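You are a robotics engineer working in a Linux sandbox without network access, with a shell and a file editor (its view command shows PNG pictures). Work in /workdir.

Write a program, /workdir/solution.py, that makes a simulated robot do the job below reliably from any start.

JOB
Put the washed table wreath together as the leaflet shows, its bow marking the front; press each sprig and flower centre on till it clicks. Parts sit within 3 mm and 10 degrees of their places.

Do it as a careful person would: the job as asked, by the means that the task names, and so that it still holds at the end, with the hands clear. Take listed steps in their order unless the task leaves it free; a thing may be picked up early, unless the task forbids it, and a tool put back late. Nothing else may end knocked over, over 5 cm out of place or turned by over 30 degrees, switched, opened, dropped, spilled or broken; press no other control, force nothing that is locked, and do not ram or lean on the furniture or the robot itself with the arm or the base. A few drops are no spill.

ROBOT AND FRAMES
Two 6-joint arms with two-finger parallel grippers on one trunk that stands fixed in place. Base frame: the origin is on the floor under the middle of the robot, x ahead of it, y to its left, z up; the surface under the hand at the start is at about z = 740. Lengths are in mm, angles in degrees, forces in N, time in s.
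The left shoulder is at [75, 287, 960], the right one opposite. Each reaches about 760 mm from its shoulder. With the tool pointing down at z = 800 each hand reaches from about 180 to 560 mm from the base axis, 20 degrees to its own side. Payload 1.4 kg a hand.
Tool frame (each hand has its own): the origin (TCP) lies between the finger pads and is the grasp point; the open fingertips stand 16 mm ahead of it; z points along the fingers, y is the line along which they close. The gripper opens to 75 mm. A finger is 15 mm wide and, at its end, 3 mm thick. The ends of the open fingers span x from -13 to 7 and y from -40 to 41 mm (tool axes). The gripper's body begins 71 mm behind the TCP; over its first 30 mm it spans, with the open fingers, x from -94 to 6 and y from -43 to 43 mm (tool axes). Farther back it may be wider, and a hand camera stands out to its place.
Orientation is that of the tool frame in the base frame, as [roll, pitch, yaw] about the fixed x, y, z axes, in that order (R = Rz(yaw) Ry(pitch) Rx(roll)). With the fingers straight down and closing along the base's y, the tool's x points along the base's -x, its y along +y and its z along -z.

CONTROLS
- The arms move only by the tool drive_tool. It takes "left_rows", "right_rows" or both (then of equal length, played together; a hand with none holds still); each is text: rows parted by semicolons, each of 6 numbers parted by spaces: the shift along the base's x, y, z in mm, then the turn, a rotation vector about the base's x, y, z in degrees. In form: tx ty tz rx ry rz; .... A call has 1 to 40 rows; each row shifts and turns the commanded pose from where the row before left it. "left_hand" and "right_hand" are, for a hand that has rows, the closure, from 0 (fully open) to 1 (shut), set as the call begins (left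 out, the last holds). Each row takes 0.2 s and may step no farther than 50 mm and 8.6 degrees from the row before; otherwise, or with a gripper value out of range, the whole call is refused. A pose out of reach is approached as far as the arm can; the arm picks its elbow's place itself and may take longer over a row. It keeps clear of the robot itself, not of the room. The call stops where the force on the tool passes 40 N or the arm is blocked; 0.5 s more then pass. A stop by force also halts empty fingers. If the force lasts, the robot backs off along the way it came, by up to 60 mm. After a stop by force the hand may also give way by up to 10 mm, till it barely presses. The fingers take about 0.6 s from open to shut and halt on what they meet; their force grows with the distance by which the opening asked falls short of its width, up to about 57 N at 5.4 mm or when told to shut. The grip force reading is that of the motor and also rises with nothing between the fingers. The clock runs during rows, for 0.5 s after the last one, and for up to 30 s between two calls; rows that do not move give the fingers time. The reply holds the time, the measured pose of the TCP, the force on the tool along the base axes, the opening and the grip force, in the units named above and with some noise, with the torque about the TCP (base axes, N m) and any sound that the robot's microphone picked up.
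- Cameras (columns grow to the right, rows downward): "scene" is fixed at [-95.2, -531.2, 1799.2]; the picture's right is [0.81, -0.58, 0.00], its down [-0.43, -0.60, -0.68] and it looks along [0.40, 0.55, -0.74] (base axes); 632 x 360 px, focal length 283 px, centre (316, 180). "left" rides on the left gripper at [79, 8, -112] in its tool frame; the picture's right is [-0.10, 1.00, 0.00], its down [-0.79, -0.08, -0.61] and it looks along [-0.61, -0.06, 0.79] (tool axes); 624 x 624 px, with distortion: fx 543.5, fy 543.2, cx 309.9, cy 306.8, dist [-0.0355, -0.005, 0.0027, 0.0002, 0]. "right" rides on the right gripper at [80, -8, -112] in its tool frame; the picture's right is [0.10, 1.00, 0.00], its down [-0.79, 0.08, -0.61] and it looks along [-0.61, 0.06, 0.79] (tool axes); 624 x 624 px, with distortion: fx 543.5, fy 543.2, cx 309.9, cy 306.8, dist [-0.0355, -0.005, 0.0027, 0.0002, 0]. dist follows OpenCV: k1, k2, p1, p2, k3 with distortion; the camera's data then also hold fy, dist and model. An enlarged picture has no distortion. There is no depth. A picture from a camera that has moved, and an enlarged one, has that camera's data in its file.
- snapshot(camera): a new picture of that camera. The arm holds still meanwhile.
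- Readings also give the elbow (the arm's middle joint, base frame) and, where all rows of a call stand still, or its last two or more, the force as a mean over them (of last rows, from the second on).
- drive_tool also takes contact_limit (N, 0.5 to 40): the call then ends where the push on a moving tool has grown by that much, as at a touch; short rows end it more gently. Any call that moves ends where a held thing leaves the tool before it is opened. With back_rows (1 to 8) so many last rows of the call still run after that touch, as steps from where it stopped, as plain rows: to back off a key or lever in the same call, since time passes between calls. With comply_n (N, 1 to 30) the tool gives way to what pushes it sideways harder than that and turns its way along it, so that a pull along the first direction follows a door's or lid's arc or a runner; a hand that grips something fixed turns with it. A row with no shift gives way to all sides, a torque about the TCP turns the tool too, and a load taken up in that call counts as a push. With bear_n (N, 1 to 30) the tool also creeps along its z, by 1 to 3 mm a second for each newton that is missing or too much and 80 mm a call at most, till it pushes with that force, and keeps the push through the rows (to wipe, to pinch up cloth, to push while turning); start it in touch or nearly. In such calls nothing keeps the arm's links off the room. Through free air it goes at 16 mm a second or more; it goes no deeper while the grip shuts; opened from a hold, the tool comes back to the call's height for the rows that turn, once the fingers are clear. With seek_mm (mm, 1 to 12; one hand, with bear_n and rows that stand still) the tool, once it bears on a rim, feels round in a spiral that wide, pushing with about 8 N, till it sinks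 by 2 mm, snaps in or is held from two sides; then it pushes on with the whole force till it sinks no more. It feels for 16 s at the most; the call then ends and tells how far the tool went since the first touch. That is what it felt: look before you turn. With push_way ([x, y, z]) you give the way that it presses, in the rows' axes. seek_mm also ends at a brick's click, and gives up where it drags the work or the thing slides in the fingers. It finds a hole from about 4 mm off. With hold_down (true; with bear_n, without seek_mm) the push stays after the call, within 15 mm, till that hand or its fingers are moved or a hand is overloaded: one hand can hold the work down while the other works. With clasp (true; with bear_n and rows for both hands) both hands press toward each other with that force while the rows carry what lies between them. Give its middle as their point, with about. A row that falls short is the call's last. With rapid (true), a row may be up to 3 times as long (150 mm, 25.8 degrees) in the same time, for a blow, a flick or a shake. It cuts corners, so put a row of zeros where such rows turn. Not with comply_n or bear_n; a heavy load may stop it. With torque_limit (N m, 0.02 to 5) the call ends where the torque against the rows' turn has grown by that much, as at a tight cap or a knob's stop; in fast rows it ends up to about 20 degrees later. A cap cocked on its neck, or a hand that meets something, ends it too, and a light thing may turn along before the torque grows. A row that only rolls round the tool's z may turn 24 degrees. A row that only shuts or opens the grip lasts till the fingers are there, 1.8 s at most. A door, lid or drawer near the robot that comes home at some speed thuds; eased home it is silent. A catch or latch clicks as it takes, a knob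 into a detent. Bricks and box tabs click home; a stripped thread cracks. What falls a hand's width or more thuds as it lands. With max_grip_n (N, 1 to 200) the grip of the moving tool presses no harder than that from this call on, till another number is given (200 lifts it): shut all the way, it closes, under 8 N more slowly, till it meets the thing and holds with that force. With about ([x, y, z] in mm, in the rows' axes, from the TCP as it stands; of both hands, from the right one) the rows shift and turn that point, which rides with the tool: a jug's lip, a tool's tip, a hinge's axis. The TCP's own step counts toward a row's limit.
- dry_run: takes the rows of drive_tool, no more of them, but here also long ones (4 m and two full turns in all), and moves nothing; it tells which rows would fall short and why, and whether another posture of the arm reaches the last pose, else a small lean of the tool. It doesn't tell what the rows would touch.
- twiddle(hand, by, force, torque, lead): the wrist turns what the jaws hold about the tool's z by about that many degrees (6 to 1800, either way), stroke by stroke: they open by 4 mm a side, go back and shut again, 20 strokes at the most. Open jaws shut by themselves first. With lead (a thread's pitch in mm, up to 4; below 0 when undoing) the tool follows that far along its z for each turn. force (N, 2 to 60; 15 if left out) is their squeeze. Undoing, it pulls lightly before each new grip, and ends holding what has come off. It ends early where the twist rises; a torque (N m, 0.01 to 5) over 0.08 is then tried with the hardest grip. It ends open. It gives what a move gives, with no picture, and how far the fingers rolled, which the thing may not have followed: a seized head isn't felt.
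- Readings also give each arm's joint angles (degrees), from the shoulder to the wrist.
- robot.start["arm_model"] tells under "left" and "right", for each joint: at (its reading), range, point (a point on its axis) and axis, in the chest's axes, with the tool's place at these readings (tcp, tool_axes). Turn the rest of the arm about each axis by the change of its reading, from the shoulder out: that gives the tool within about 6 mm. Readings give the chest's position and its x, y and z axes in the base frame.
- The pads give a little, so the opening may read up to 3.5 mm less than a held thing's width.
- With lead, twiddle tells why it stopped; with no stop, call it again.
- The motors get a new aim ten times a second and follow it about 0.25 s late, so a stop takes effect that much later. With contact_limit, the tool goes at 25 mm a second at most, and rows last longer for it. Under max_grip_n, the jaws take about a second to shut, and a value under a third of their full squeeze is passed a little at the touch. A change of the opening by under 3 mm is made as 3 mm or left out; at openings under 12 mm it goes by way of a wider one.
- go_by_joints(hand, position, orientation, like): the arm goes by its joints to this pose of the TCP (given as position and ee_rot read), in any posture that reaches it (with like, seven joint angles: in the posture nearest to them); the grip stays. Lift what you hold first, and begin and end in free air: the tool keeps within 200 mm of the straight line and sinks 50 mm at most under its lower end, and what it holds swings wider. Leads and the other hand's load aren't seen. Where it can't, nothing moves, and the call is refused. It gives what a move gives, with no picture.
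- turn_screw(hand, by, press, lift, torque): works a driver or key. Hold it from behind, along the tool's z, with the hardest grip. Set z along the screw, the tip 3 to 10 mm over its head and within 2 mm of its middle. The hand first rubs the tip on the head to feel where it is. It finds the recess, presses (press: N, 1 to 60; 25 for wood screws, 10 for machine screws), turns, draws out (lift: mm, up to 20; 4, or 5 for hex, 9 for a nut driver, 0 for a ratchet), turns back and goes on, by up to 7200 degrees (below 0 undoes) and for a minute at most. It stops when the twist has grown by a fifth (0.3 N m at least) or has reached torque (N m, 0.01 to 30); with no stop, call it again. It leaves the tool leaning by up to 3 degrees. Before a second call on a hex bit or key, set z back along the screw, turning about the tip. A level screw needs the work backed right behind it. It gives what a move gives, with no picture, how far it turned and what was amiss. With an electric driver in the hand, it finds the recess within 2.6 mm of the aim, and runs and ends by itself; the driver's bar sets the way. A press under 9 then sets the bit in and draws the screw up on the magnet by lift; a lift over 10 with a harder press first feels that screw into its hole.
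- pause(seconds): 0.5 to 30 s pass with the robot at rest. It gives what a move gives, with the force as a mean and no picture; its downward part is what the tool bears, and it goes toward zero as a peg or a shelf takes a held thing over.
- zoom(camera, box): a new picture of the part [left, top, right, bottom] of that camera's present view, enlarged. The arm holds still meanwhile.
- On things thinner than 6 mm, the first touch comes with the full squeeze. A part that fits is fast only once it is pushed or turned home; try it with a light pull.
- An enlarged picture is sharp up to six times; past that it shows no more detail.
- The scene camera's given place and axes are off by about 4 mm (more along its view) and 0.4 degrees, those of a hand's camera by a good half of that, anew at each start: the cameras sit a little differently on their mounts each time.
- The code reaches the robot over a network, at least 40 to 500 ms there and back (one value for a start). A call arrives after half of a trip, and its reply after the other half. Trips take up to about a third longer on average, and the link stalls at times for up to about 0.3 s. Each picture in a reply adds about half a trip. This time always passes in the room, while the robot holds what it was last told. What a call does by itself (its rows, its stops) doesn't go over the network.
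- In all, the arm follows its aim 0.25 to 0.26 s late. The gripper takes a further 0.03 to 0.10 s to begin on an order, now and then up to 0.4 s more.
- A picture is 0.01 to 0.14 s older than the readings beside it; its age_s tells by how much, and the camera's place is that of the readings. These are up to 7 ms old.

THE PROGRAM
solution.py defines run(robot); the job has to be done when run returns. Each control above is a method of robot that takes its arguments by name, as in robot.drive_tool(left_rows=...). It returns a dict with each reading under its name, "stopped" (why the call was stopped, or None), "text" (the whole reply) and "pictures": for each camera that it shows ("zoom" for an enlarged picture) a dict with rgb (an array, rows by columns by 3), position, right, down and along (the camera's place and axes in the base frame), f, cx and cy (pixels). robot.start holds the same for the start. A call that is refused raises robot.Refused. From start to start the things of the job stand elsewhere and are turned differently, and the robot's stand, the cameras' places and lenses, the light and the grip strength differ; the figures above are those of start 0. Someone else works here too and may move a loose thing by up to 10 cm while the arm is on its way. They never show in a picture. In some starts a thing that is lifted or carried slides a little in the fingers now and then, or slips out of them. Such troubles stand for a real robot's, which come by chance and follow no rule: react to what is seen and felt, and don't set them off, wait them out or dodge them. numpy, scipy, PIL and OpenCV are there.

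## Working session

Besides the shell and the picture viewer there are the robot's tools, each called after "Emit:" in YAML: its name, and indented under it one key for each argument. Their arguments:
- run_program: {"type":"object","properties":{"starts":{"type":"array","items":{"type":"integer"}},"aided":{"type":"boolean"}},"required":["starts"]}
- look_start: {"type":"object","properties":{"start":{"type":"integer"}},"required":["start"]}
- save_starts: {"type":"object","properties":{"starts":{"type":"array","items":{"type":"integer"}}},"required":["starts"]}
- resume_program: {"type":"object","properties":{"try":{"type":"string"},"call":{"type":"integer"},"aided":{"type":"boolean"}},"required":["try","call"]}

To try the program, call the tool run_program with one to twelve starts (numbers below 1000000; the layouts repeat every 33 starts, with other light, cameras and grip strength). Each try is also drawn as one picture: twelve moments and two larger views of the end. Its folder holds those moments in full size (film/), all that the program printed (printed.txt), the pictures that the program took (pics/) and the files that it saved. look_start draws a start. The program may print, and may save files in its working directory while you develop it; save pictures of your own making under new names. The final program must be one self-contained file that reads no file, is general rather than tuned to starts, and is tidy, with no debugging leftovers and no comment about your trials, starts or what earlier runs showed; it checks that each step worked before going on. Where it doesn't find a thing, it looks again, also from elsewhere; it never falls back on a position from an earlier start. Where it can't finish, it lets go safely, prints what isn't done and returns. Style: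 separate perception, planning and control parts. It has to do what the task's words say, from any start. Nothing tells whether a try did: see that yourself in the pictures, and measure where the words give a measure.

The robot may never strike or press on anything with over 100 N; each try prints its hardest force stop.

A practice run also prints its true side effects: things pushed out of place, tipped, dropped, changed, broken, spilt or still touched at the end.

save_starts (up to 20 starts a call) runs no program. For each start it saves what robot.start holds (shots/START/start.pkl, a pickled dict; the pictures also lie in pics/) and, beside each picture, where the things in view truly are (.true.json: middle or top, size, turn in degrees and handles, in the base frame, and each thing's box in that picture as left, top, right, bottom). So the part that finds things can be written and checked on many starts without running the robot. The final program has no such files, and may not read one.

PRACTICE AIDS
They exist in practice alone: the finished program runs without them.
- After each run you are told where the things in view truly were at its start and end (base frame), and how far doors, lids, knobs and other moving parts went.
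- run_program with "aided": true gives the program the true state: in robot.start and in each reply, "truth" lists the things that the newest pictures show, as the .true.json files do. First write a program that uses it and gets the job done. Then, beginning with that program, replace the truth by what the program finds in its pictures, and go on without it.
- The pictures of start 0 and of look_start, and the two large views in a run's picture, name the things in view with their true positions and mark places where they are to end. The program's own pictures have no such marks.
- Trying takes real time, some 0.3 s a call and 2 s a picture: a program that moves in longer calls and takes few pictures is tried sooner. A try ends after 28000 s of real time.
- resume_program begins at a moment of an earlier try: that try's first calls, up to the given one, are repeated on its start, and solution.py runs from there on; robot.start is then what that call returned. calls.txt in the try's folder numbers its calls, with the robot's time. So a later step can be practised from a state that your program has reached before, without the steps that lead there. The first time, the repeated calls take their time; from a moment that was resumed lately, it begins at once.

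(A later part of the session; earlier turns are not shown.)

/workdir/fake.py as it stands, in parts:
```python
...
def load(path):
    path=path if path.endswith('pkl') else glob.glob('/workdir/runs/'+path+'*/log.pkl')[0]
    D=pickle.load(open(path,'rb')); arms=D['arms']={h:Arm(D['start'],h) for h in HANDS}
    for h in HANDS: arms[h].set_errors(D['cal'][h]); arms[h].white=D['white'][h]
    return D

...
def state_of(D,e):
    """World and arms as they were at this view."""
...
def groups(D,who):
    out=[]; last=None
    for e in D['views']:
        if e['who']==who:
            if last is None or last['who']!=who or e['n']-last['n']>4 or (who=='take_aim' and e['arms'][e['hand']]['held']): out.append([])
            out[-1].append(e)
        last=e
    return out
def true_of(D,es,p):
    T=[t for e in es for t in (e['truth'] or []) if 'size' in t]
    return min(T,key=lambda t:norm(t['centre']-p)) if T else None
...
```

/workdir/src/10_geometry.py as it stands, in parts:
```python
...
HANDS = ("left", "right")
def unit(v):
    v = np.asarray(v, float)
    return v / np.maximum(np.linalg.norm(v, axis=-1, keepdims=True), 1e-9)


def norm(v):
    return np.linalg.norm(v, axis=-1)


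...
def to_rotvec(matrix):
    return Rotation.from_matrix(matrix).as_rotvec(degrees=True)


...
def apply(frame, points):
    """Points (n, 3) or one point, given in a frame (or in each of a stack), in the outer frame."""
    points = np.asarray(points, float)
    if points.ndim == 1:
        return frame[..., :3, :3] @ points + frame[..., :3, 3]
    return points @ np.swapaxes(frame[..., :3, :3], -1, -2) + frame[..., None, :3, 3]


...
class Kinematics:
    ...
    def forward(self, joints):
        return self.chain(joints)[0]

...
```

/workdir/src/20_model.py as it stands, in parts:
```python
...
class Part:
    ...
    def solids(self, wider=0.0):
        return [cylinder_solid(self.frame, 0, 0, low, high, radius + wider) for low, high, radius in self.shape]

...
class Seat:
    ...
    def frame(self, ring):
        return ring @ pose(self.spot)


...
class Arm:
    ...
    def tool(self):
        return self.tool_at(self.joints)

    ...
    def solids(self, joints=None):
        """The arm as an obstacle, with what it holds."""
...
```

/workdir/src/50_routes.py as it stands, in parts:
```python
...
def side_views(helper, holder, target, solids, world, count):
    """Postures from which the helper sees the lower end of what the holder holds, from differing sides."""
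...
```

View /tmp/m1.png

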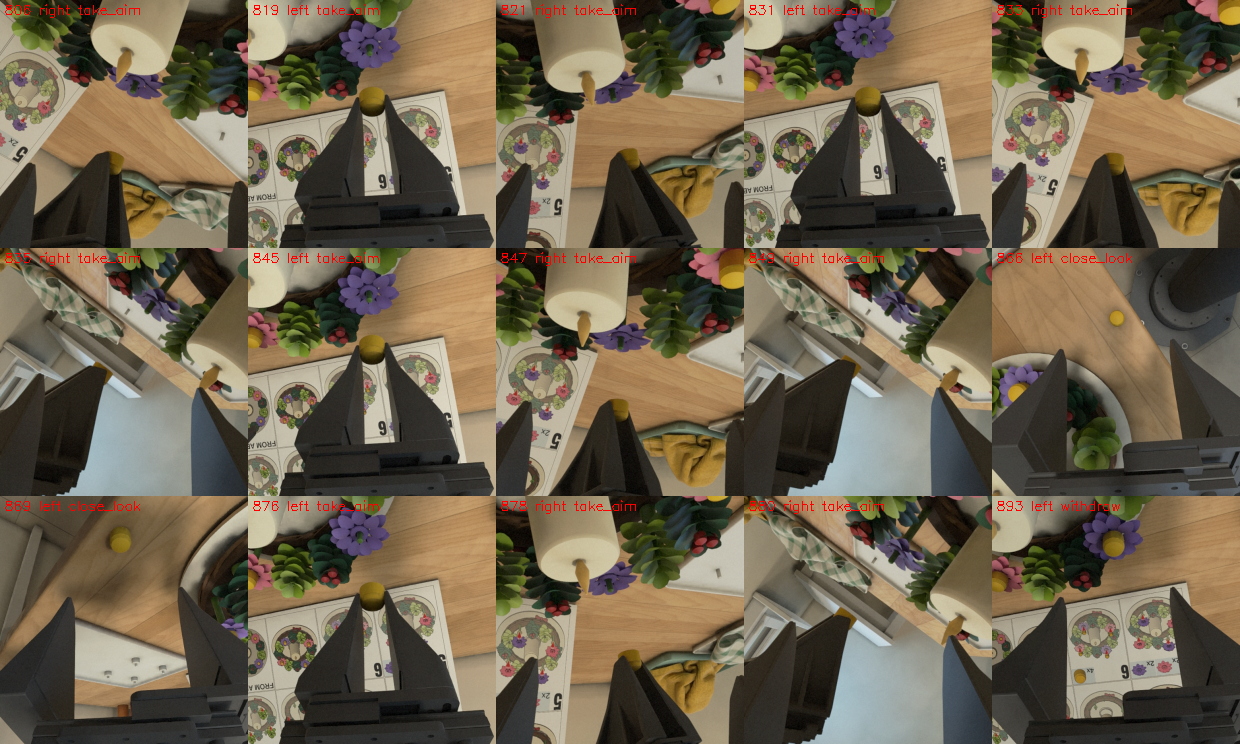

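```bash
cd /workdir && ls runs | tail -12; grep -n "inhand" runs/018_start33*/notes.txt | cut -c1-200 | head -50; python3 - <<'E'
exec(open('/workdir/fake.py').read())
D=load('018_start33'); print([(e['n'],e['who']) for e in D['views']][30:120])
E
```

```text
016_start34
016_start36
016_start43
017_start33
018_start33
018_start34
018_start35
018_start36
018_start37
018_start38
018_start39
018_start40
6:   inhand 83 0.95 est-true [-1.1 -2.   0.1] tilt 1 -> est-true [ 1.1  0.1 -1.1] tilt 1 [-2.7  0.4  1.9] 0.3
13:   inhand 108 0.57 est-true [ 3.  -3.3  3.1] tilt 44 -> est-true [ 2.1 -1.2 -0.5] tilt 44 [ 2.4 -0.  -3.9] 6.1
15:   inhand 121 0.66 est-true [ 0.9 -0.2  1.7] tilt 2 -> est-true [ 1.8 -0.2  0.1] tilt 2 [ 0.7 -1.1  1.5] 1.0
23:   inhand 151 0.61 est-true [ 0.3 -2.3  1.2] tilt 75 -> est-true [ 3.9  0.7 -4. ] tilt 75 [-5.7 -0.6  3.5] 2.1
25:   inhand 161 0.6 est-true [ 0.   0.5 -0.6] tilt 5 -> est-true [ 0.3 -0.3  0.8] tilt 5 [-0.6 -1.5 -1.3] 1.8
35:   inhand 190 0.61 est-true [-1.  -0.8  3.4] tilt 60 -> est-true [ 0.8 -0.7 -0.4] tilt 60 [-2.6 -0.3  2.5] 2.1
37:   inhand 203 0.67 est-true [ 0.1 -2.2  2.6] tilt 4 -> est-true [-0.1 -0.9  0.4] tilt 4 [-0.3  1.7  2.3] 1.6
44:   inhand 231 0.43 est-true [-0.2 -1.6  1.7] tilt 68 -> est-true [ 1.9 -1.2 -0.9] tilt 68 [-1.5 -0.7  3.1] 1.6
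46:   inhand 243 0.59 est-true [2.5 0.4 2.5] tilt 48 -> est-true [ 1.9 -0.6 -1.5] tilt 48 [ 2.1 -0.1 -3.2] 6.9
48:   inhand 254 0.6 est-true [ 1.  -1.7 -0.7] tilt 4 -> est-true [ 1.7 -0.5  0.8] tilt 4 [-0.5  2.4 -1.6] 2.1
55:   inhand 286 0.64 est-true [ 3.6 -3.9  0.1] tilt 1 -> est-true [ 1.1 -1.2  0.9] tilt 1 [ 4.4 -0.5 -2.1] 2.0
66:   inhand 320 0.66 est-true [ 33.8 -35.6  65.4] tilt 0 -> est-true [ 32.9 -33.9  64.8] tilt 0 [ 3.3  1.7 -1.3] 3.6
73:   inhand 347 0.5 est-true [ 2.1 -1.2  0.1] tilt 89 -> est-true [-0.4 -1.  -0.4] tilt 89 [2.6 0.7 0. ] 1.7
75:   inhand 360 0.58 est-true [-1.8  0.   3.4] tilt 97 -> est-true [0.7 1.4 0.8] tilt 97 [-2.6 -0.4  4.4] 2.7
77:   inhand 370 0.58 est-true [1.5 0.4 2.8] tilt 1 -> est-true [-7.7  3.8  0.9] tilt 1 [1.9 0.2 0.9] 15.0
81:   inhand 396 0.54 est-true [-2.7 -8.4  2.8] tilt 14 -> est-true [-2.1 -6.6  2.5] tilt 14 [-3.2 -0.2 -0.6] 2.6
85:   inhand 418 0.56 est-true [-1.8 -6.1  3.4] tilt 16 -> est-true [-2.  -5.9  2.6] tilt 16 [0.  0.3 0.8] 0.6
100:   inhand 475 0.63 est-true [ 2.8 -1.2 -1.1] tilt 112 -> est-true [3.  1.1 0.8] tilt 112 [-2.1  0.3 -1.8] 0.4
102:   inhand 487 0.63 est-true [1.1 1.4 1.8] tilt 97 -> est-true [ 3.4  2.1 -0. ] tilt 97 [-2.6 -0.1  3.4] 2.7
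104:   inhand 496 0.52 est-true [0.4 1.4 2.3] tilt 3 -> est-true [-6.4  3.9  3.1] tilt 3 [-2.5  0.1 -2.4] 18.7
107:   inhand 536 0.56 est-true [-2.6 -6.1  4.6] tilt 18 -> est-true [-1.8 -5.7  2.1] tilt 18 [-1.6 -0.9  2.1] 0.8
111:   inhand 565 0.65 est-true [ 0.4 -3.4 -0.2] tilt 29 -> est-true [-0.1 -2.6  1.4] tilt 29 [-0.   1.4 -1.6] 1.3
115:   inhand 580 0.64 est-true [ 0.1 -1.5  1.7] tilt 29 -> est-true [-0.1 -1.5  1.6] tilt 29 [-0.4  0.4 -0.1] 0.9
128:   inhand 621 0.48 est-true [ 4.6 -1.4  0.4] tilt 87 -> est-true [ 0.4 -0.6 -0.9] tilt 87 [4.2 2.3 0.7] 2.0
130:   inhand 634 0.57 est-true [-1.  -0.   2.8] tilt 99 -> est-true [0.8 1.7 0.8] tilt 99 [-1.3  0.1  3.4] 1.6
132:   inhand 643 0.73 est-true [ 1.6 -0.1  2.7] tilt 1 -> est-true [-10.1   4.1   2.5] tilt 1 [ 6.9 -0.4 -0.3] 10.5
138:   inhand 675 0.59 est-true [-5.3 -8.4  4.4] tilt 10 -> est-true [-3.9 -7.4  2.7] tilt 10 [-3.6 -1.1  1. ] 3.4
[(68, 'survey'), (70, 'close_look'), (72, 'close_look'), (79, 'take_aim'), (81, 'take_aim'), (83, 'take_aim'), (94, 'withdraw'), (96, 'close_look'), (98, 'close_look'), (107, 'hand_over'), (108, 'hand_over'), (117, 'take_aim'), (119, 'take_aim'), (121, 'take_aim'), (137, 'withdraw'), (139, 'close_look'), (141, 'close_look'), (150, 'hand_over'), (151, 'hand_over'), (159, 'take_aim'), (161, 'take_aim'), (172, 'withdraw'), (174, 'close_look'), (176, 'close_look'), (178, 'close_look'), (180, 'close_look'), (189, 'hand_over'), (190, 'hand_over'), (199, 'take_aim'), (201, 'take_aim'), (203, 'take_aim'), (216, 'withdraw'), (218, 'close_look'), (220, 'close_look'), (230, 'hand_over'), (231, 'hand_over'), (242, 'hand_over'), (243, 'hand_over'), (251, 'take_aim'), (253, 'take_aim'), (270, 'withdraw'), (272, 'close_look'), (274, 'close_look'), (282, 'take_aim'), (284, 'take_aim'), (286,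 'take_aim'), (298, 'withdraw'), (300, 'close_look'), (302, 'close_look'), (304, 'close_look'), (306, 'close_look'), (308, 'close_look'), (310, 'close_look'), (317, 'take_aim'), (319, 'take_aim'), (332, 'withdraw'), (334, 'close_look'), (336, 'close_look'), (346, 'hand_over'), (347, 'hand_over'), (359, 'hand_over'), (360, 'hand_over'), (368, 'take_aim'), (394, 'take_aim'), (396, 'take_aim'), (416, 'take_aim'), (418, 'take_aim'), (435, 'take_aim'), (437, 'take_aim'), (440, 'find_ring_again'), (442, 'find_ring_again'), (452, 'close_look'), (454, 'close_look'), (456, 'search_near'), (458, 'search_near'), (460, 'search_near'), (462, 'search_near'), (464, 'close_look'), (466, 'close_look'), (474, 'hand_over'), (475, 'hand_over'), (486, 'hand_over'), (487, 'hand_over'), (495, 'take_aim'), (534, 'take_aim'), (536, 'take_aim'), (563, 'take_aim'), (565, 'take_aim'), (578, 'take_aim'), (580, 'take_aim')]
```

```bash
cd /workdir && sed -n 360,373p runs/018_start33/calls.txt | cut -c1-260; python3 - <<'E'
exec(open('/workdir/fake.py').read())
D=load('018_start33')
for n,name,r in D['calls']:
    if 365<=n<=371 or 493<=n<=497: print(n,name,{k:v for k,v in r.items() if k in('stopped','left_joint angles','right_joint angles','heard') or 'allow' in k})
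E
```

```text
360 798.0 s snapshot
361 799.8 s drive_tool
362 802.9 s drive_tool
363 803.9 s drive_tool
364 804.9 s drive_tool
365 807.1 s drive_tool
366 808.1 s drive_tool
367 815.4 s drive_tool
368 815.4 s snapshot
369 820.7 s drive_tool
370 825.5 s drive_tool
371 827.6 s drive_tool
372 829.8 s drive_tool
373 832.0 s drive_tool
365 drive_tool {'stopped': None, 'left_joint angles': [43.3, 16.4, 0.0, 133.7, -68.3, 83.1, 0.4], 'right_joint angles': [0.4, 8.2, 0.0, 105.4, 31.5, 35.7, 52.3], "right joints allow a turn about the tool's z of": [60.0, -180.0]}
366 drive_tool {'stopped': None, 'left_joint angles': [43.3, 16.4, 0.0, 133.7, -68.3, 83.1, 0.4], 'right_joint angles': [0.4, 7.9, 0.0, 105.4, 31.6, 35.7, 52.3], "right joints allow a turn about the tool's z of": [60.0, -180.0]}
367 drive_tool {'stopped': None, 'left_joint angles': [31.3, 34.1, 0.0, 81.9, 62.8, 89.9, 12.9], 'right_joint angles': [0.4, 7.9, 0.0, 105.4, 31.6, 35.7, 52.3], "left joints allow a turn about the tool's z of": [130.0, -100.0]}
368 snapshot {'stopped': None}
369 drive_tool {'stopped': None, 'left_joint angles': [31.3, 34.2, 0.0, 81.9, 62.7, 90.0, 12.9], 'right_joint angles': [38.8, 12.9, 0.0, 121.5, 6.9, 66.9, -23.7], "right joints allow a turn about the tool's z of": [150.0, -90.0]}
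370 drive_tool {'stopped': None, 'left_joint angles': [31.3, 34.2, 0.0, 81.8, 62.7, 90.0, 12.9], 'right_joint angles': [57.9, -1.7, 0.0, 119.8, 27.7, 96.7, 78.1], "right joints allow a turn about the tool's z of": [30.0, -200.0]}
371 drive_tool {'stopped': None, 'left_joint angles': [30.0, 56.9, 0.0, 56.2, 80.2, 87.1, 10.2], 'right_joint angles': [57.9, -1.7, 0.0, 119.8, 27.7, 96.7, 78.2], "left joints allow a turn about the tool's z of": [130.0, -110.0]}
493 drive_tool {'stopped': None, 'left_joint angles': [42.9, 15.5, 0.0, 135.3, -69.8, 82.6, 1.3], 'right_joint angles': [0.7, 8.8, 0.0, 104.3, 32.7, 35.8, 52.0], "right joints allow a turn about the tool's z of": [60.0, -180.0]}
494 drive_tool {'stopped': None, 'left_joint angles': [29.2, 31.7, 0.0, 85.6, 61.4, 89.8, 9.1], 'right_joint angles': [0.6, 8.7, 0.0, 104.2, 32.7, 35.8, 52.0], "left joints allow a turn about the tool's z of": [130.0, -110.0]}
495 snapshot {'stopped': None}
496 drive_tool {'stopped': None, 'left_joint angles': [29.2, 31.8, 0.0, 85.5, 61.4, 89.8, 9.1], 'right_joint angles': [50.3, 10.2, 0.0, 128.9, -5.3, 84.3, -23.9], "right joints allow a turn about the tool's z of": [150.0, -90.0]}
497 drive_tool {'stopped': None, 'left_joint angles': [28.2, 57.5, 0.0, 57.2, 82.4, 87.4, 6.9], 'right_joint angles': [50.3, 10.3, 0.0, 128.9, -5.3, 84.3, -23.9], "left joints allow a turn about the tool's z of": [130.0, -110.0]}
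```

```bash
cd /workdir && cat > /tmp/t1.py <<'E'
exec(open('/workdir/fake.py').read())
D=load('018_start33')
for nn in (368,495):
    e=[e for e in D['views'] if e['n']==nn][0]; W,a=state_of(D,e); h=D['arms']['right']; seat=W.steps[e['seat'][0]][e['seat'][1]]
    target=apply(seat.frame(W.ring),seat.depth*Z)
    for j in side_views(h,a,target,W.solids()+a.solids(),W,2): print(nn,'goal',j,h.kinematics.forward(j)[:3,3])
    for n,name,r in D['calls']:
        if nn<n<nn+3: print(n,r['right_joint angles'],r['right_position'],r['right_force'],r['right_elbow'])
import json
print(D['arms']['right'].kinematics.limits)
E
python3 /tmp/t1.py; grep -c . runs/018_start33/printed.txt; ls runs/018_start33
```

```text
368 goal [ 37.1  14.5 120.2   8.3  63.2 -26.4] [352.4  -6.6 877.9]
368 goal [ 59.2  -0.8 119.2  29.3 100.7  78.5] [246.7  35.6 948.5]
369 [38.8, 12.9, 0.0, 121.5, 6.9, 66.9, -23.7] [349.3, -4.2, 881.2] [0.6, -1.8, 2.3] [120.9, -251.0, 1217.2]
370 [57.9, -1.7, 0.0, 119.8, 27.7, 96.7, 78.1] [245.8, 39.7, 954.2] [2.2, 2.9, -0.2] [66.8, -290.0, 1224.0]
495 goal [ 48.1  10.8 128.4  -4.3  80.1 -26.8] [332.1  17.1 875. ]
496 [50.3, 10.2, 0.0, 128.9, -5.3, 84.3, -23.9] [328.5, 21.2, 877.6] [0.0, 1.0, 2.5] [102.9, -248.3, 1220.0]
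497 [50.3, 10.3, 0.0, 128.9, -5.3, 84.3, -23.9] [328.3, 21.2, 877.4] [0.6, 0.3, 1.3] [102.9, -248.3, 1220.0]
[[-148.  173.]
 [ -88.  118.]
 [   2.  175.]
 [ -88.   88.]
 [   2.  178.]
 [-118.  118.]]
3
calls.txt
film
film.png
log.pkl
notes.txt
pics
printed.txt
solution.py
```

```bash
cd /workdir && cat > /tmp/t1.py <<'E'
exec(open('/workdir/fake.py').read())
D=load('018_start33'); K=D['arms']['right'].kinematics
def err(g,j):
    a,b=K.forward(np.array(g)),K.forward(np.array(j)); return b[:3,3]-a[:3,3], to_rotvec(b[:3,:3]@a[:3,:3].T), to_rotvec(a[:3,:3].T@b[:3,:3])
g1,j1=np.array([37.1,14.5,120.2,8.3,63.2,-26.4]),np.array([38.8,12.9,121.5,6.9,66.9,-23.7])
g2,j2=np.array([59.2,-0.8,119.2,29.3,100.7,78.5]),np.array([57.9,-1.7,119.8,27.7,96.7,78.1])
print(err(g1,j1)); print(err(g2,j2)); print(err(g2+g1-j1,j2))
print(err([48.1,10.8,128.4,-4.3,80.1,-26.8],[50.3,10.2,128.9,-5.3,84.3,-23.9]))
for n,name,r in D['calls']:
    if 340<=n<=367 and name=='drive_tool': print(n,r['stopped'],r['right_joint angles'],r['right_force'],r['right_width'],'|',r['left_joint angles'],r['left_force'],r['left_width'])
E
python3 /tmp/t1.py; sed -n 66,78p runs/018_start33/notes.txt | cut -c1-220
```

```text
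(array([-3. ,  2.3,  3.6]), array([-0.8, -1.3, -2.5]), array([2.8, 0.2, 0.8]))
(array([-1.3,  3.9,  6.3]), array([3.2, 1.7, 1.2]), array([-2.3,  2.9,  1. ]))
(array([-1.4,  5.2, 11.1]), array([ 4.1, -0.8, -1.4]), array([-3.6, -0.3,  2.4]))
(array([-4.1,  4.2,  2.9]), array([-0. , -1.1, -2.8]), array([2.8, 0.3, 1.2]))
340 None [50.2, 5.5, 0.0, 120.9, 15.2, 104.2, 70.3] [1.7, 1.8, -0.2] 74.4 | [-48.2, 42.5, 0.0, 103.3, 46.6, 87.2, 12.6] [-2.7, -3.6, 1.6] 29.8
341 None [50.2, 5.5, 0.0, 120.9, 15.2, 104.2, 70.3] [2.0, 0.6, -0.9] 74.4 | [-48.0, 34.4, 0.0, 100.4, 57.6, 87.1, 12.6] [2.0, 3.0, -3.4] 29.8
342 None [8.6, -1.0, 0.0, 106.0, 77.9, 92.4, -4.8] [-0.6, 0.4, -2.2] 74.4 | [-48.1, 34.4, 0.0, 100.3, 57.6, 87.1, 12.6] [0.4, 0.3, -1.4] 29.8
343 None [8.5, -1.0, 0.0, 105.9, 78.0, 92.2, -4.8] [-1.7, 1.0, -1.4] 74.4 | [24.5, 23.3, 0.0, 91.7, 61.9, 47.4, 20.2] [1.6, 0.7, -1.8] 29.8
344 None [66.7, -22.0, 0.0, 162.2, -30.0, 98.4, -96.9] [0.7, 2.4, 0.7] 74.4 | [24.6, 23.3, 0.0, 91.6, 61.9, 47.4, 20.2] [0.9, -0.7, -2.1] 29.8
345 None [64.5, -21.9, 0.0, 162.0, -27.7, 95.7, -98.5] [-0.7, 0.3, -1.6] 74.4 | [24.6, 23.3, 0.0, 91.6, 61.9, 47.4, 20.2] [1.7, 0.1, -1.1] 29.8
348 None [65.8, -22.4, 0.0, 159.9, -24.7, 97.7, -96.3] [0.7, 0.2, -1.8] 49.4 | [24.6, 23.3, 0.0, 91.6, 61.9, 47.4, 20.2] [0.6, -0.9, -1.2] 29.8
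349 None [62.9, -0.9, 0.0, 151.4, -36.6, 95.0, -96.9] [-4.1, -4.1, 0.8] 49.4 | [24.6, 23.3, 0.0, 91.6, 61.9, 47.4, 20.2] [1.2, 0.7, -2.1] 29.8
350 None [63.0, -0.6, 0.0, 151.4, -38.3, 95.2, -97.2] [-1.4, -1.7, 0.3] 30.7 | [24.6, 23.3, 0.0, 91.6, 61.8, 47.4, 20.1] [1.7, 0.7, -0.8] 29.8
351 None [63.0, -0.6, 0.0, 151.4, -38.3, 95.2, -97.2] [-0.8, -1.6, -0.3] 30.7 | [24.6, 23.3, 0.0, 91.6, 61.9, 47.1, 20.1] [2.0, -0.3, -0.7] 47.8
352 None [63.0, -0.6, 0.0, 151.4, -38.3, 95.2, -97.2] [-2.3, -1.9, 0.1] 30.7 | [17.9, 24.3, 0.0, 80.7, 77.9, 47.2, 11.2] [1.3, 0.2, 0.5] 47.8
353 None [63.0, -0.6, 0.0, 151.4, -38.3, 95.2, -97.2] [-1.3, -1.3, 0.2] 30.7 | [17.9, 24.3, 0.0, 80.7, 78.0, 47.2, 11.1] [-1.5, 0.1, -1.0] 74.6
354 None [14.9, 9.3, 0.0, 111.5, 17.4, 45.2, 31.5] [-4.5, 0.3, -1.0] 30.7 | [17.9, 24.4, 0.0, 80.7, 78.0, 47.2, 11.0] [-1.4, -0.3, -0.8] 74.6
355 None [5.2, 15.2, 0.0, 103.2, 24.5, 34.7, 58.4] [-1.5, 0.4, -0.1] 30.7 | [17.9, 24.4, 0.0, 80.6, 78.0, 47.2, 11.0] [-1.3, 0.2, -0.6] 74.6
356 None [5.2, 15.2, 0.0, 103.1, 24.5, 34.7, 58.4] [-0.9, 0.2, -0.9] 30.7 | [1.6, -5.1, 0.0, 108.3, 75.6, 89.9, -7.9] [3.1, -0.5, 1.1] 74.6
357 None [7.4, 14.8, 0.0, 106.3, 17.7, 39.1, 62.3] [3.2, -0.3, -0.2] 30.7 | [1.6, -5.1, 0.0, 108.3, 75.6, 89.9, -7.9] [3.0, -1.0, 2.0] 74.6
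358 None [7.5, 14.8, 0.0, 106.3, 17.7, 39.1, 62.3] [2.9, -0.9, 0.0] 30.7 | [39.6, 7.2, 0.0, 147.8, -72.5, 76.7, 1.1] [0.8, 0.2, 1.5] 74.6
361 None [7.5, 14.7, 0.0, 106.3, 17.6, 39.1, 62.3] [3.1, -0.7, -0.6] 30.7 | [41.6, 7.2, 0.0, 148.4, -72.6, 81.4, 0.8] [0.7, -0.2, -0.1] 49.7
362 None [7.5, 14.7, 0.0, 106.3, 17.6, 39.1, 62.3] [2.9, -0.6, 0.6] 30.7 | [43.1, 16.3, 0.0, 133.7, -68.1, 83.0, 0.6] [-3.1, 3.3, 0.8] 49.7
363 None [7.5, 14.5, 0.0, 106.6, 17.3, 39.3, 62.5] [5.2, -0.2, 0.9] 30.7 | [43.3, 16.4, 0.0, 133.7, -68.2, 83.1, 0.4] [-4.0, 2.5, 0.8] 30.5
364 None [7.5, 14.5, 0.0, 106.6, 17.3, 39.3, 62.4] [1.1, 0.1, -1.0] 47.5 | [43.3, 16.4, 0.0, 133.7, -68.2, 83.1, 0.4] [-2.5, 2.2, 1.1] 30.5
365 None [0.4, 8.2, 0.0, 105.4, 31.5, 35.7, 52.3] [1.2, 1.6, -2.4] 47.5 | [43.3, 16.4, 0.0, 133.7, -68.3, 83.1, 0.4] [-1.9, 2.4, 0.3] 30.5
366 None [0.4, 7.9, 0.0, 105.4, 31.6, 35.7, 52.3] [1.6, 0.4, -2.0] 74.6 | [43.3, 16.4, 0.0, 133.7, -68.3, 83.1, 0.4] [-3.1, 1.5, 1.1] 30.5
367 None [0.4, 7.9, 0.0, 105.4, 31.6, 35.7, 52.3] [0.9, 0.0, -1.2] 74.6 | [31.3, 34.1, 0.0, 81.9, 62.8, 89.9, 12.9] [-4.6, 3.1, 0.1] 30.5
   inhand 320 0.66 est-true [ 33.8 -35.6  65.4] tilt 0 -> est-true [ 32.9 -33.9  64.8] tilt 0 [ 3.3  1.7 -1.3] 3.6
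   aim 320 True (2, 2) (2, np.float64(0.73)) dseat [-0.2 -0.1]
   engage 324 True [ 1.6 0. 14.2]f1 [ 0.8 0.3 14.6]f0 [0.1 0.6 7.2]f1
   press 328 True [0.2 0.7 1.1]f2 [-1.1 2. -2.4]f10 [-4.8 4.4 -6.8]f18* [1.3 1.1 0.4]f-4
ERRAND 332 t730 leaf [262.6 485.5 754.8] ly l h49p75 c0 o47 ['h22p-120', 'h49p0'] l c3 
   look True [-1.  -3.5 -0.4] est-true [-0.4  1.2 -0.5] tilt 90
   pick 341 True w 29.8 [0.4 0.  0.4]
   inhand 347 0.5 est-true [ 2.1 -1.2  0.1] tilt 89 -> est-true [-0.4 -1.  -0.4] tilt 89 [2.6 0.7 0. ] 1.7
   handed 353 w 30.7 [-1.   0.  -6.1]
   inhand 360 0.58 est-true [-1.8  0.   3.4] tilt 97 -> est-true [0.7 1.4 0.8] tilt 97 [-2.6 -0.4  4.4] 2.7
   handed 366 w 30.5 [ 0.2  0.  -1.3]
   inhand 370 0.58 est-true [1.5 0.4 2.8] tilt 1 -> est-true [-7.7  3.8  0.9] tilt 1 [1.9 0.2 0.9] 15.0
   aim 370 True (2, 3) (1, np.float64(0.6)) dseat [-0.4 -0.1]
```

```bash
cd /workdir && cat > /tmp/t1.py <<'E'
exec(open('/workdir/fake.py').read())
for run in ('018_start33','018_start39','018_start38'):
  D=load(run); print(run)
  for h in HANDS:
    a=D['arms'][h]; K=a.kinematics; last=None; out=[]
    for n,name,r in D['calls']:
        if name!='drive_tool': continue
        j=np.array(r[h+'_joint angles'])[K.JOINTS]
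        at=np.abs(j-a.home).max()<6
        if at and not last and n>60: out.append(f"{n}:{np.abs(j-a.home).max():.1f}")
        last=at
    print(h,*out)
E
python3 /tmp/t1.py; grep -n "!" runs/018_start33/notes.txt | cut -c1-250 | head
```

```text
018_start33
left 115:0.4 197:0.4 239:0.7 356:0.1 438:0.6 483:0.5 597:0.3 630:0.5 664:0.4 697:0.7
right 104:0.5 147:1.6 186:1.2 226:1.2 280:3.1 342:3.2 392:3.0 432:0.5 445:3.3 532:1.9 606:1.6 671:3.4 691:0.6 704:3.6
018_start39
left 125:0.7 355:0.4 394:0.5 480:0.5
right 114:0.4 153:0.7 200:0.8 284:0.4 382:2.1
018_start38
left 159:0.5 249:0.7 328:0.5 403:2.9 433:1.1 495:1.7 524:2.3 565:4.2 621:1.0 673:2.3 726:1.1 746:0.9 777:1.0 894:2.1
right 105:0.7 132:0.7 236:2.0 380:3.4 589:0.9 666:1.1 678:0.9 689:0.8 793:2.1 863:1.1 895:0.7
18:      ! call 132 ['press', 'bear_down'] {'heard': 'snap', 'stopped in row 7 (right hand)': 'the arm was blocked; the commanded pose is now the measured one'}
92:      ! call 448 ['set_down', 'withdraw', 'withdraw', 'grip'] {'heard': 'thud, thud'}
145:      ! call 707 ['set_down', 'withdraw', 'withdraw', 'grip'] {'heard': 'thud'}
```

```bash
cd /workdir && python3 aimtest.py 018_start33 take_aim 396 536 675
```

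```text
396 leaf 2 0.6s share 0.56 worth 0.54 dhand [-3.2 -0.2 -0.6] 2.6deg err [-2.7 -8.4  1.8] -> [-2.1 -6.6  1.5] tilt 14 2.8 dseat [ 4.3  0.5 -0.1]
536 leaf 2 0.5s share 0.52 worth 0.56 dhand [-1.6 -0.9  2.1] 0.8deg err [-2.6 -6.1  4.6] -> [-1.8 -5.7  2.1] tilt 18 0.4 dseat [-0.6 -0.8  0.1]
675 leaf 2 0.5s share 0.57 worth 0.59 dhand [-3.6 -1.1  1. ] 3.4deg err [-5.3 -8.4  4.4] -> [-3.9 -7.4  2.7] tilt 10 3.4 dseat [-1.7 -1.8 -0.1]
```

View /tmp/m1.png

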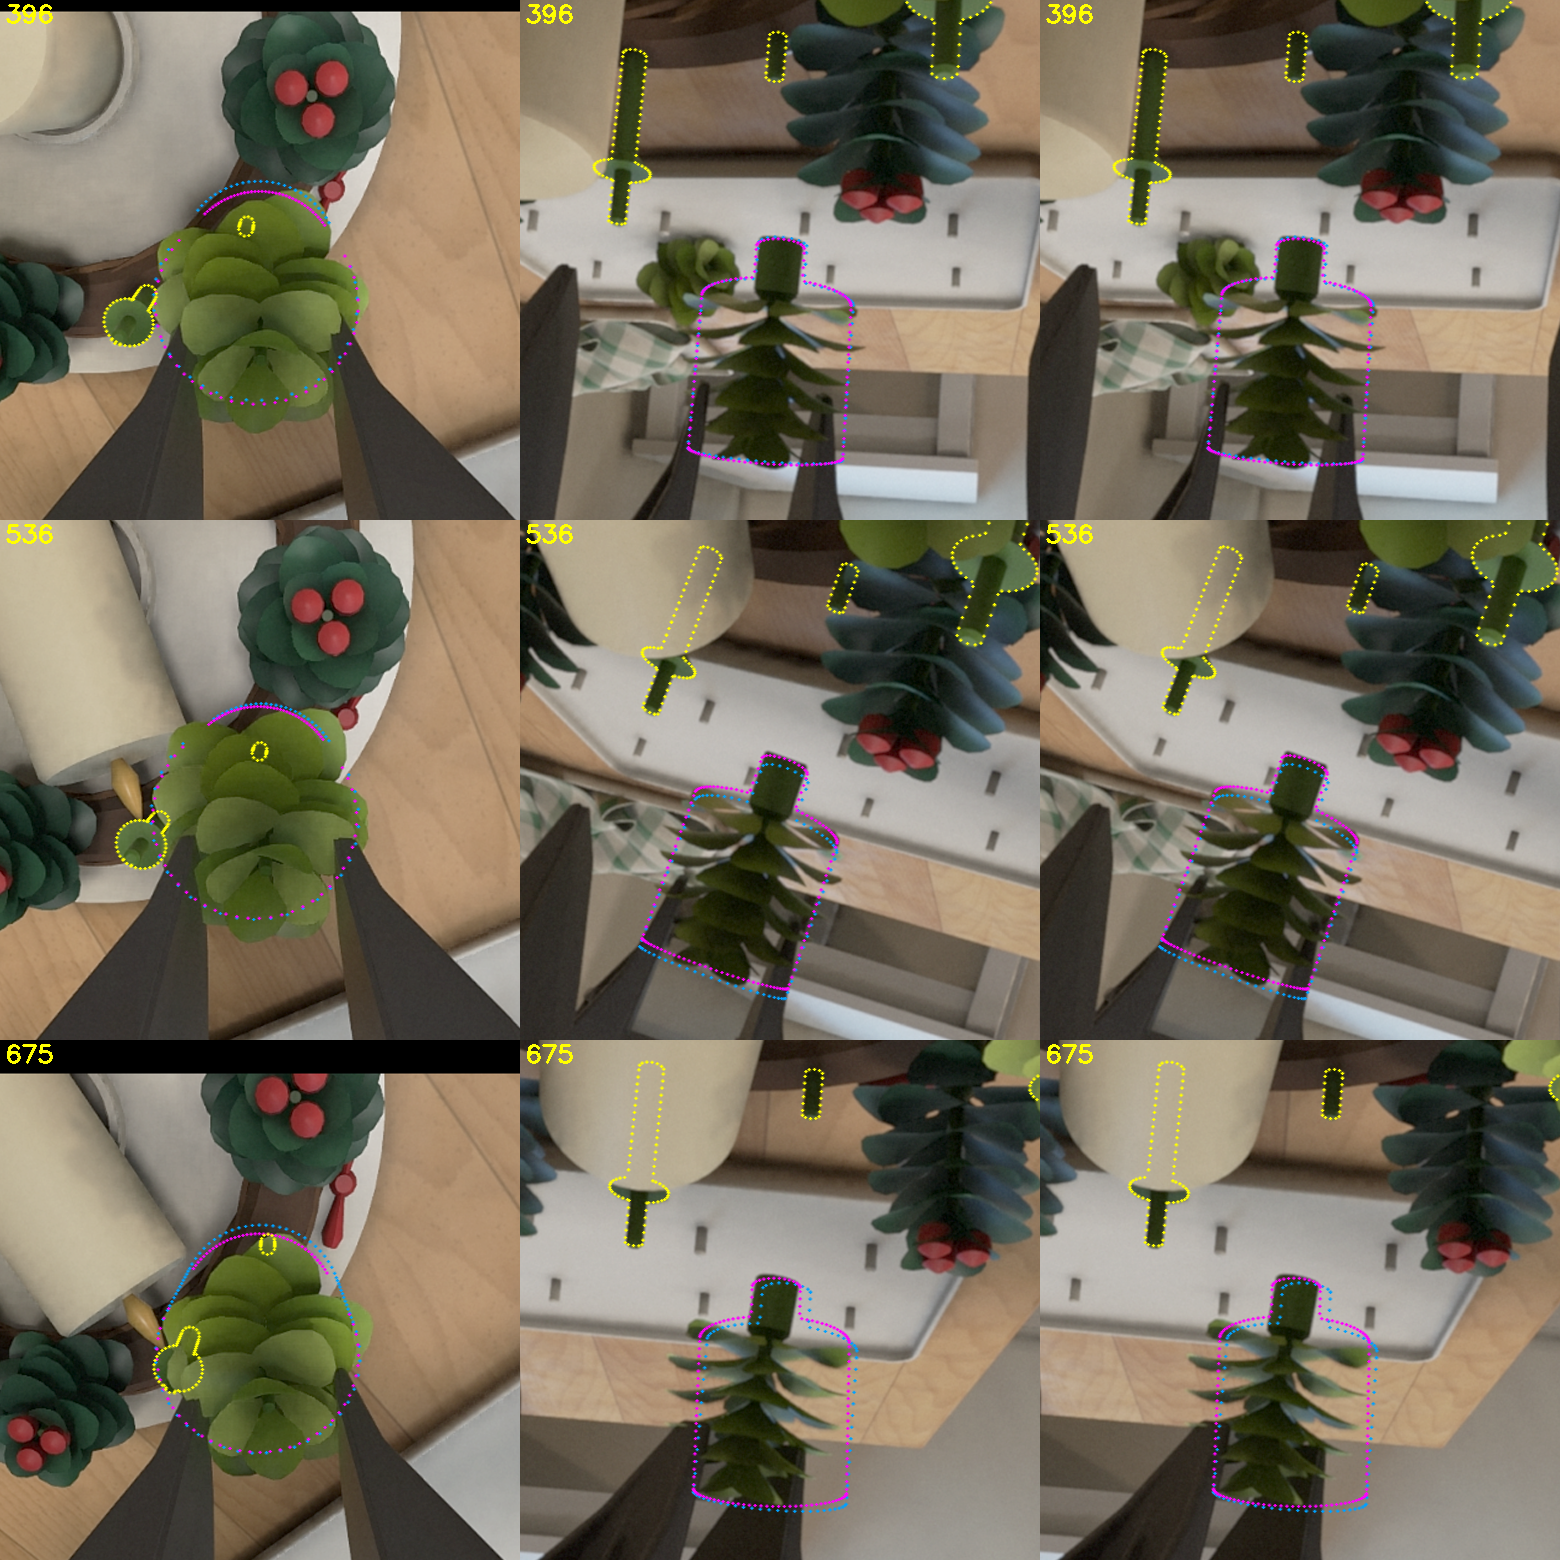

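```bash
cd /workdir && cat > /tmp/t2.py <<'E'
exec(open('/workdir/fake.py').read())
import re
for s in range(33,41):
    D=load(f'018_start{s}'); out=[]; prev=None
    for es in groups(D,'take_aim'):
        i=[id(e) for e in D['views']].index(id(es[0])); first=D['views'][i-1]['who']!='take_aim'
        if not first: continue
        W,a=state_of(D,es[-1]); T=true_of(D,es,a.held.middle)
        if T is None: continue
        e=(a.held.middle-T['centre']-D['off'])@a.tool[:3,:3]
        if norm(e)>40: continue
        sides=[int(np.degrees(np.arccos(abs(unit((x['pose'][:3,3]-a.held.middle)*[1,1,0])@a.tool[:3,1])))) for x in es[1:]]
        out.append(f"{es[-1]['n']} {a.held.kind[:2]} {'H' if D['views'][i-1]['who']=='hand_over' else 'P'} p{a.hold.pitch:.0f} t{T['tilt']} e{e[0]:.0f},{e[1]:.0f},{e[2]:.0f} {sides}")
    print(s,' | '.join(out))
E
python3 /tmp/t2.py
```

```text
33 83 ca P p15 t1 e2,-1,-1 [0, 42] | 121 be H p45 t2 e-2,-1,-1 [0, 41] | 161 be H p15 t5 e-0,0,1 [5] | 203 be H p15 t4 e1,-1,-3 [18, 21] | 253 be H p45 t4 e-1,-0,2 [0] | 286 le P p15 t1 e-4,1,1 [6, 58] | 368 le H p0 t2 e-1,1,-3 [] | 495 le H p0 t4 e-1,2,-1 [] | 642 le H p0 t1 e-2,1,-3 [] | 675 le P p0 t10 e11,-1,-2 [52]
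34 85 ca P p0 t0 e2,0,0 [17, 72] | 113 be P p15 t1 e-1,1,0 [17, 27] | 178 be H p15 t5 e-5,1,-12 [6, 31] | 215 be H p15 t0 e0,0,2 [20, 19] | 252 be H p30 t1 e-0,-1,-2 [2, 55] | 305 le P p30 t3 e-1,1,0 [13, 32] | 344 le H p30 t2 e3,-1,1 [2, 57] | 434 le H p30 t2 e-4,1,-2 [0, 51] | 461 pi P p0 t2 e-1,-1,2 [20] | 488 pu P p0 t2 e1,1,1 [28, 70] | 515 pi P p10 t1 e-1,-1,0 [20, 45] | 546 pu P p20 t1 e-1,0,1 [28, 78] | 572 ce P p0 t2 e-1,-0,3 [35, 25]
35 81 ca P p30 t1 e0,1,-1 [0, 56] | 117 be H p45 t2 e-1,-0,-0 [7] | 165 be H p30 t2 e1,4,3 [1, 58] | 212 be H p15 t2 e0,1,0 [8, 54] | 271 be H p45 t2 e-3,0,-5 [1, 48] | 310 le H p45 t1 e-0,0,0 [1] | 364 le H p45 t2 e-1,0,2 [14, 29] | 473 le H p30 t0 e2,3,-3 [5, 48] | 520 pi P p10 t1 e1,-0,-1 [42] | 550 pu P p30 t1 e-2,1,-0 [] | 626 pu P p30 t2 e-1,0,1 [] | 700 pi P p38 t5 e2,-0,-2 [] | 778 pi P p30 t4 e5,-1,-2 [] | 851 ce P p10 t1 e1,1,-0 [3]
36 84 ca P p30 t2 e2,-0,2 [8, 50] | 112 be P p15 t1 e1,0,-0 [0, 50] | 137 be P p15 t1 e-0,0,-0 [24] | 162 be P p-45 t1 e2,3,-1 [] | 214 be H p15 t9 e0,-0,-4 [6, 42] | 266 be P p45 t0 e-2,0,-1 [6] | 293 be P p45 t1 e-4,-0,-2 [7] | 320 be P p45 t0 e-3,0,-2 [7] | 347 be P p45 t1 e-4,-0,-2 [7] | 374 be P p45 t0 e-4,1,-2 [7]
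37 83 ca P p15 t0 e1,0,-1 [7, 63] | 111 be P p15 t2 e-1,-1,-2 [7, 63] | 148 be H p15 t2 e-0,1,-1 [1] | 195 be H p15 t1 e-0,-1,3 [13, 61] | 232 be H p30 t1 e-0,0,-2 [1, 36] | 260 le P p15 t1 e-4,-0,-1 [18, 35] | 289 le P p45 t0 e-6,-0,2 [11, 57] | 344 le H p15 t1 e-1,0,1 [2] | 384 le H p45 t16 e-2,-4,0 [0] | 482 le H p45 t2 e0,-2,2 [] | 547 le P p45 t1 e-6,-0,2 [] | 575 pi P p10 t2 e1,0,0 [] | 609 pi P p10 t1 e-1,-3,2 [] | 661 pu P p0 t1 e2,-0,1 [] | 704 pu P p10 t1 e1,0,-0 [] | 759 pu P p20 t0 e-1,-2,-1 [24] | 792 ce P p0 t1 e2,0,-0 [] | 861 ce P p0 t1 e1,0,0 [] | 891 ce P p0 t13 e-3,1,8 [58, 52]
38 83 ca P p30 t0 e-1,-1,0 [5, 52] | 111 be P p30 t1 e-1,0,-0 [5, 53] | 148 be H p45 t8 e2,-3,-2 [3, 50] | 214 be H p30 t4 e1,0,-0 [1, 61] | 261 be H p30 t2 e-0,0,-2 [] | 288 le P p15 t4 e-5,1,0 [33] | 334 le H p30 t0 e-1,-1,1 [1, 51] | 417 le H p30 t3 e-2,0,1 [6] | 446 pi P p30 t1 e-1,-3,-1 [] | 509 pu P p20 t3 e-2,-1,-1 [24] | 536 pi P p38 t2 e-1,-1,1 [] | 604 pu P p20 t1 e1,0,-2 [22] | 731 ce P p10 t2 e0,-3,-1 [29] | 762 ce P p38 t0 e0,-1,-2 [4, 60] | 806 ce P p20 t1 e0,-0,-0 [35] | 880 ce P p20 t1 e0,-0,-3 [37, 9]
39 84 ca P p30 t1 e-1,-0,1 [1, 57] | 131 be H p15 t3 e1,-1,-0 [16, 27] | 178 be H p0 t2 e0,0,-2 [2] | 216 be H p15 t3 e1,-1,-1 [0, 47] | 261 be H p30 t1 e-3,1,-5 [9] | 322 le P p0 t3 e-6,1,-0 [63, 62] | 361 le H p45 t1 e1,-1,2 [2, 48] | 401 le H p45 t2 e-0,4,2 [7, 60] | 433 pi P p10 t2 e2,-0,1 [56, 68] | 462 pu P p20 t1 e-1,-0,-0 [20]
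40 84 ca P p15 t2 e-8,-1,-29 [12, 39]
```

```bash
cd /workdir && python3 aimtest.py 018_start36 take_aim 214; cp /tmp/m1.png /tmp/a1.png; python3 aimtest.py 018_start37 take_aim 384; cp /tmp/m1.png /tmp/a2.png; python3 aimtest.py 018_start38 take_aim 148;  cp /tmp/m1.png /tmp/a3.png; python3 -c "
import cv2,numpy as np
cv2.imwrite('/tmp/m1.png',cv2.resize(np.vstack([cv2.imread(f'/tmp/a{i}.png') for i in (1,2,3)]),None,fx=.8,fy=.8,interpolation=cv2.INTER_AREA))"; for x in "36 195 215" "37 365 385" "38 130 150"; do set -- $x; awk -v a=$2 -v b=$3 '$2>=a && $2<=b' runs/018_start$1/notes.txt | sed 's/est-true//g' | tr -s ' ' | cut -c1-150; done
```

```text
214 berry 3 1.0s share 0.73 worth 0.57 dhand [3.3 0.2 1.9] 1.3deg err [-1.3  0.2  3.5] -> [-3.2  0.9  0.9] tilt 9 1.4 dseat [-1.   0.2  0.4]
384 leaf 2 0.6s share 0.74 worth 0.50 dhand [ 4.7 -1.2 -0.4] 1.4deg err [ 4.  -2.4  1.3] -> [ 1.6 -4.8 -1.8] tilt 16 1.4 dseat [-0.   0.  -0.3]
148 berry 3 0.9s share 0.92 worth 0.60 dhand [-1.7  4.5  1.4] 4.3deg err [-1.3 -3.8 -0.5] -> [-1.2 -1.1 -0.4] tilt 8 4.2 dseat [ 0.2 -1.  -0.6]
 handed 198 w 30.7 [-3.8 0. -1.9]
 inhand 202 0.63 [-1.1 0.3 0.3] tilt 98 -> [-1.4 -0.1 0.1] tilt 98 [-1.2 -0.3 1.8] 4.6
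 handed 208 w 30.7 [ 0.1 0. -1.8]
 inhand 214 0.57 [-1.3 0.2 3.5] tilt 9 -> [-3.2 0.9 0.9] tilt 9 [3.3 0.2 1.9] 1.3
 aim 214 True (1, 1) (3, np.float64(0.73)) dseat [-1. 0.2]
 pick 370 True w 30.0 [-0.7 0. -1.3]
 inhand 374 0.67 [ 0.3 -1.4 -1.6] tilt 64 -> [ 1.4 -2.7 -1.6] tilt 64 [ 3.9 -0.5 7.1] 13.0
 handed 380 w 32.6 [ 0.4 0. -0.6]
 inhand 385 0.49 [ 3.5 -2.6 1.6] tilt 15 -> [ 0.9 -3.8 -0.4] tilt 15 [ 3.6 0.7 -0.8] 0.9
 aim 385 True (2, 1) (2, np.float64(0.74)) dseat [-0. -0.]
 pick 131 True w 30.0 [1.2 0. 1.4]
 inhand 136 0.52 [-0.9 -1.3 1.4] tilt 77 -> [ 0.9 -1.9 -1. ] tilt 77 [-2.7 -0.1 -2.3] 9.1
 handed 142 w 31.2 [ 0.4 0. -0.8]
 inhand 148 0.6 [-1.3 -3.8 -0.5] tilt 8 -> [-1.2 -1.1 -0.4] tilt 8 [-1.7 4.5 1.4] 4.3
 aim 148 True (1, 3) (3, np.float64(0.92)) dseat [ 0.2 -1. ]
```

View /tmp/m1.png

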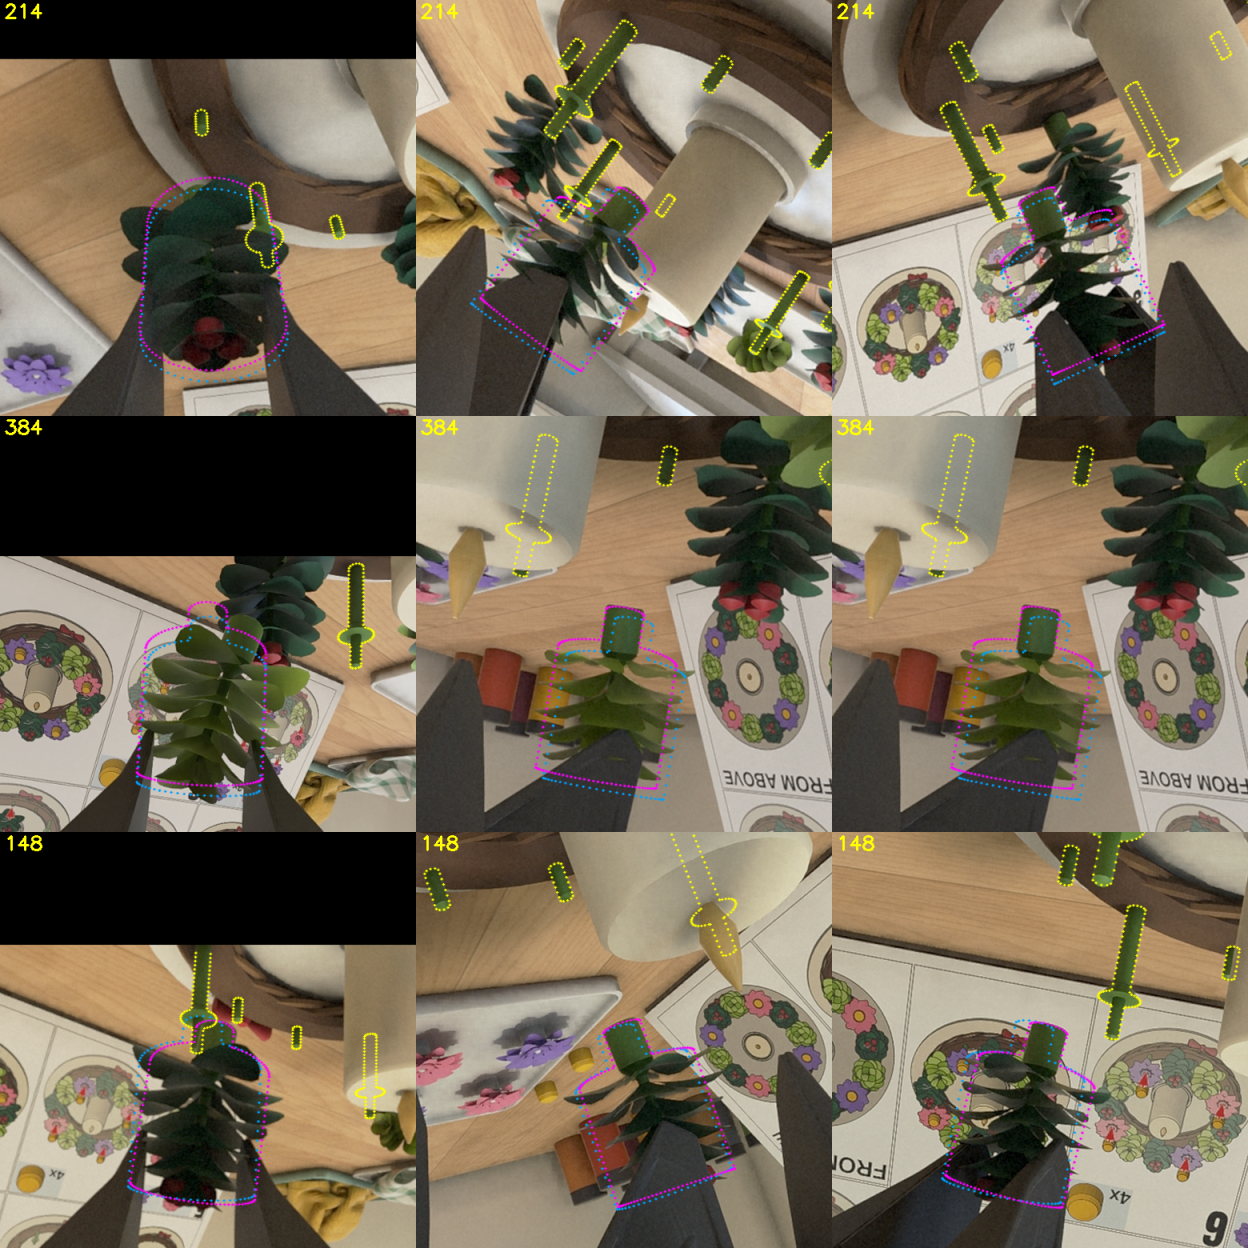

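```bash
cd /workdir && python3 aimtest.py 018_start37 hand_over 374 228; cp /tmp/m1.png /tmp/a1.png; python3 aimtest.py 018_start38 hand_over 136 324;  cp /tmp/m1.png /tmp/a2.png;  python3 aimtest.py 018_start34 hand_over 165 332;  cp /tmp/m1.png /tmp/a3.png; python3 -c "
import cv2,numpy as np
cv2.imwrite('/tmp/m1.png',cv2.resize(np.vstack([cv2.imread(f'/tmp/a{i}.png') for i in (1,2,3)]),None,fx=.9,fy=.9,interpolation=cv2.INTER_AREA))"; python3 - <<'E'
exec(open('/workdir/fake.py').read())
D=load('018_start37'); e=[e for e in D['views'] if e['n']==374][0]; print([t for t in e['truth'] if 'sprig' in t['name']][:2])
E
```

```text
374 leaf 2 0.4s share 0.00 worth 0.67 dhand [ 3.9 -0.5  7.1] 13.0deg err [ 0.3 -1.4 -1.6] -> [ 1.4 -2.7 -1.6] tilt 64 50.3
136 berry 2 0.4s share 0.00 worth 0.52 dhand [-2.7 -0.1 -2.3] 9.1deg err [-0.9 -1.3  1.4] -> [ 0.9 -1.9 -1. ] tilt 77 84.3
165 berry 2 0.4s share 0.00 worth 0.39 dhand [ 4.1 -1.5 11.6] 2.0deg err [-0.1 -3.1  2.4] -> [ -0.2 -11.   -7. ] tilt 73 76.5
332 leaf 2 0.4s share 0.00 worth 0.77 dhand [-5.6  0.9  6.4] 1.7deg err [ 2.3 -0.5 -0.1] -> [ 6.9 -0.1 -7.3] tilt 74 75.3
[{'name': 'berry sprig', 'centre': [346.0, -41.0, 797.0], 'size': [32.0, 32.0, 61.0], 'yaw': -145.0, 'tilt': 0, 'foot_top_z': [766.0, 827.0]}, {'name': 'leaf sprig', 'centre': [354.0, 4.0, 797.0], 'size': [32.0, 32.0, 61.0], 'yaw': 117.0, 'tilt': 0, 'foot_top_z': [766.0, 827.0]}]
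```

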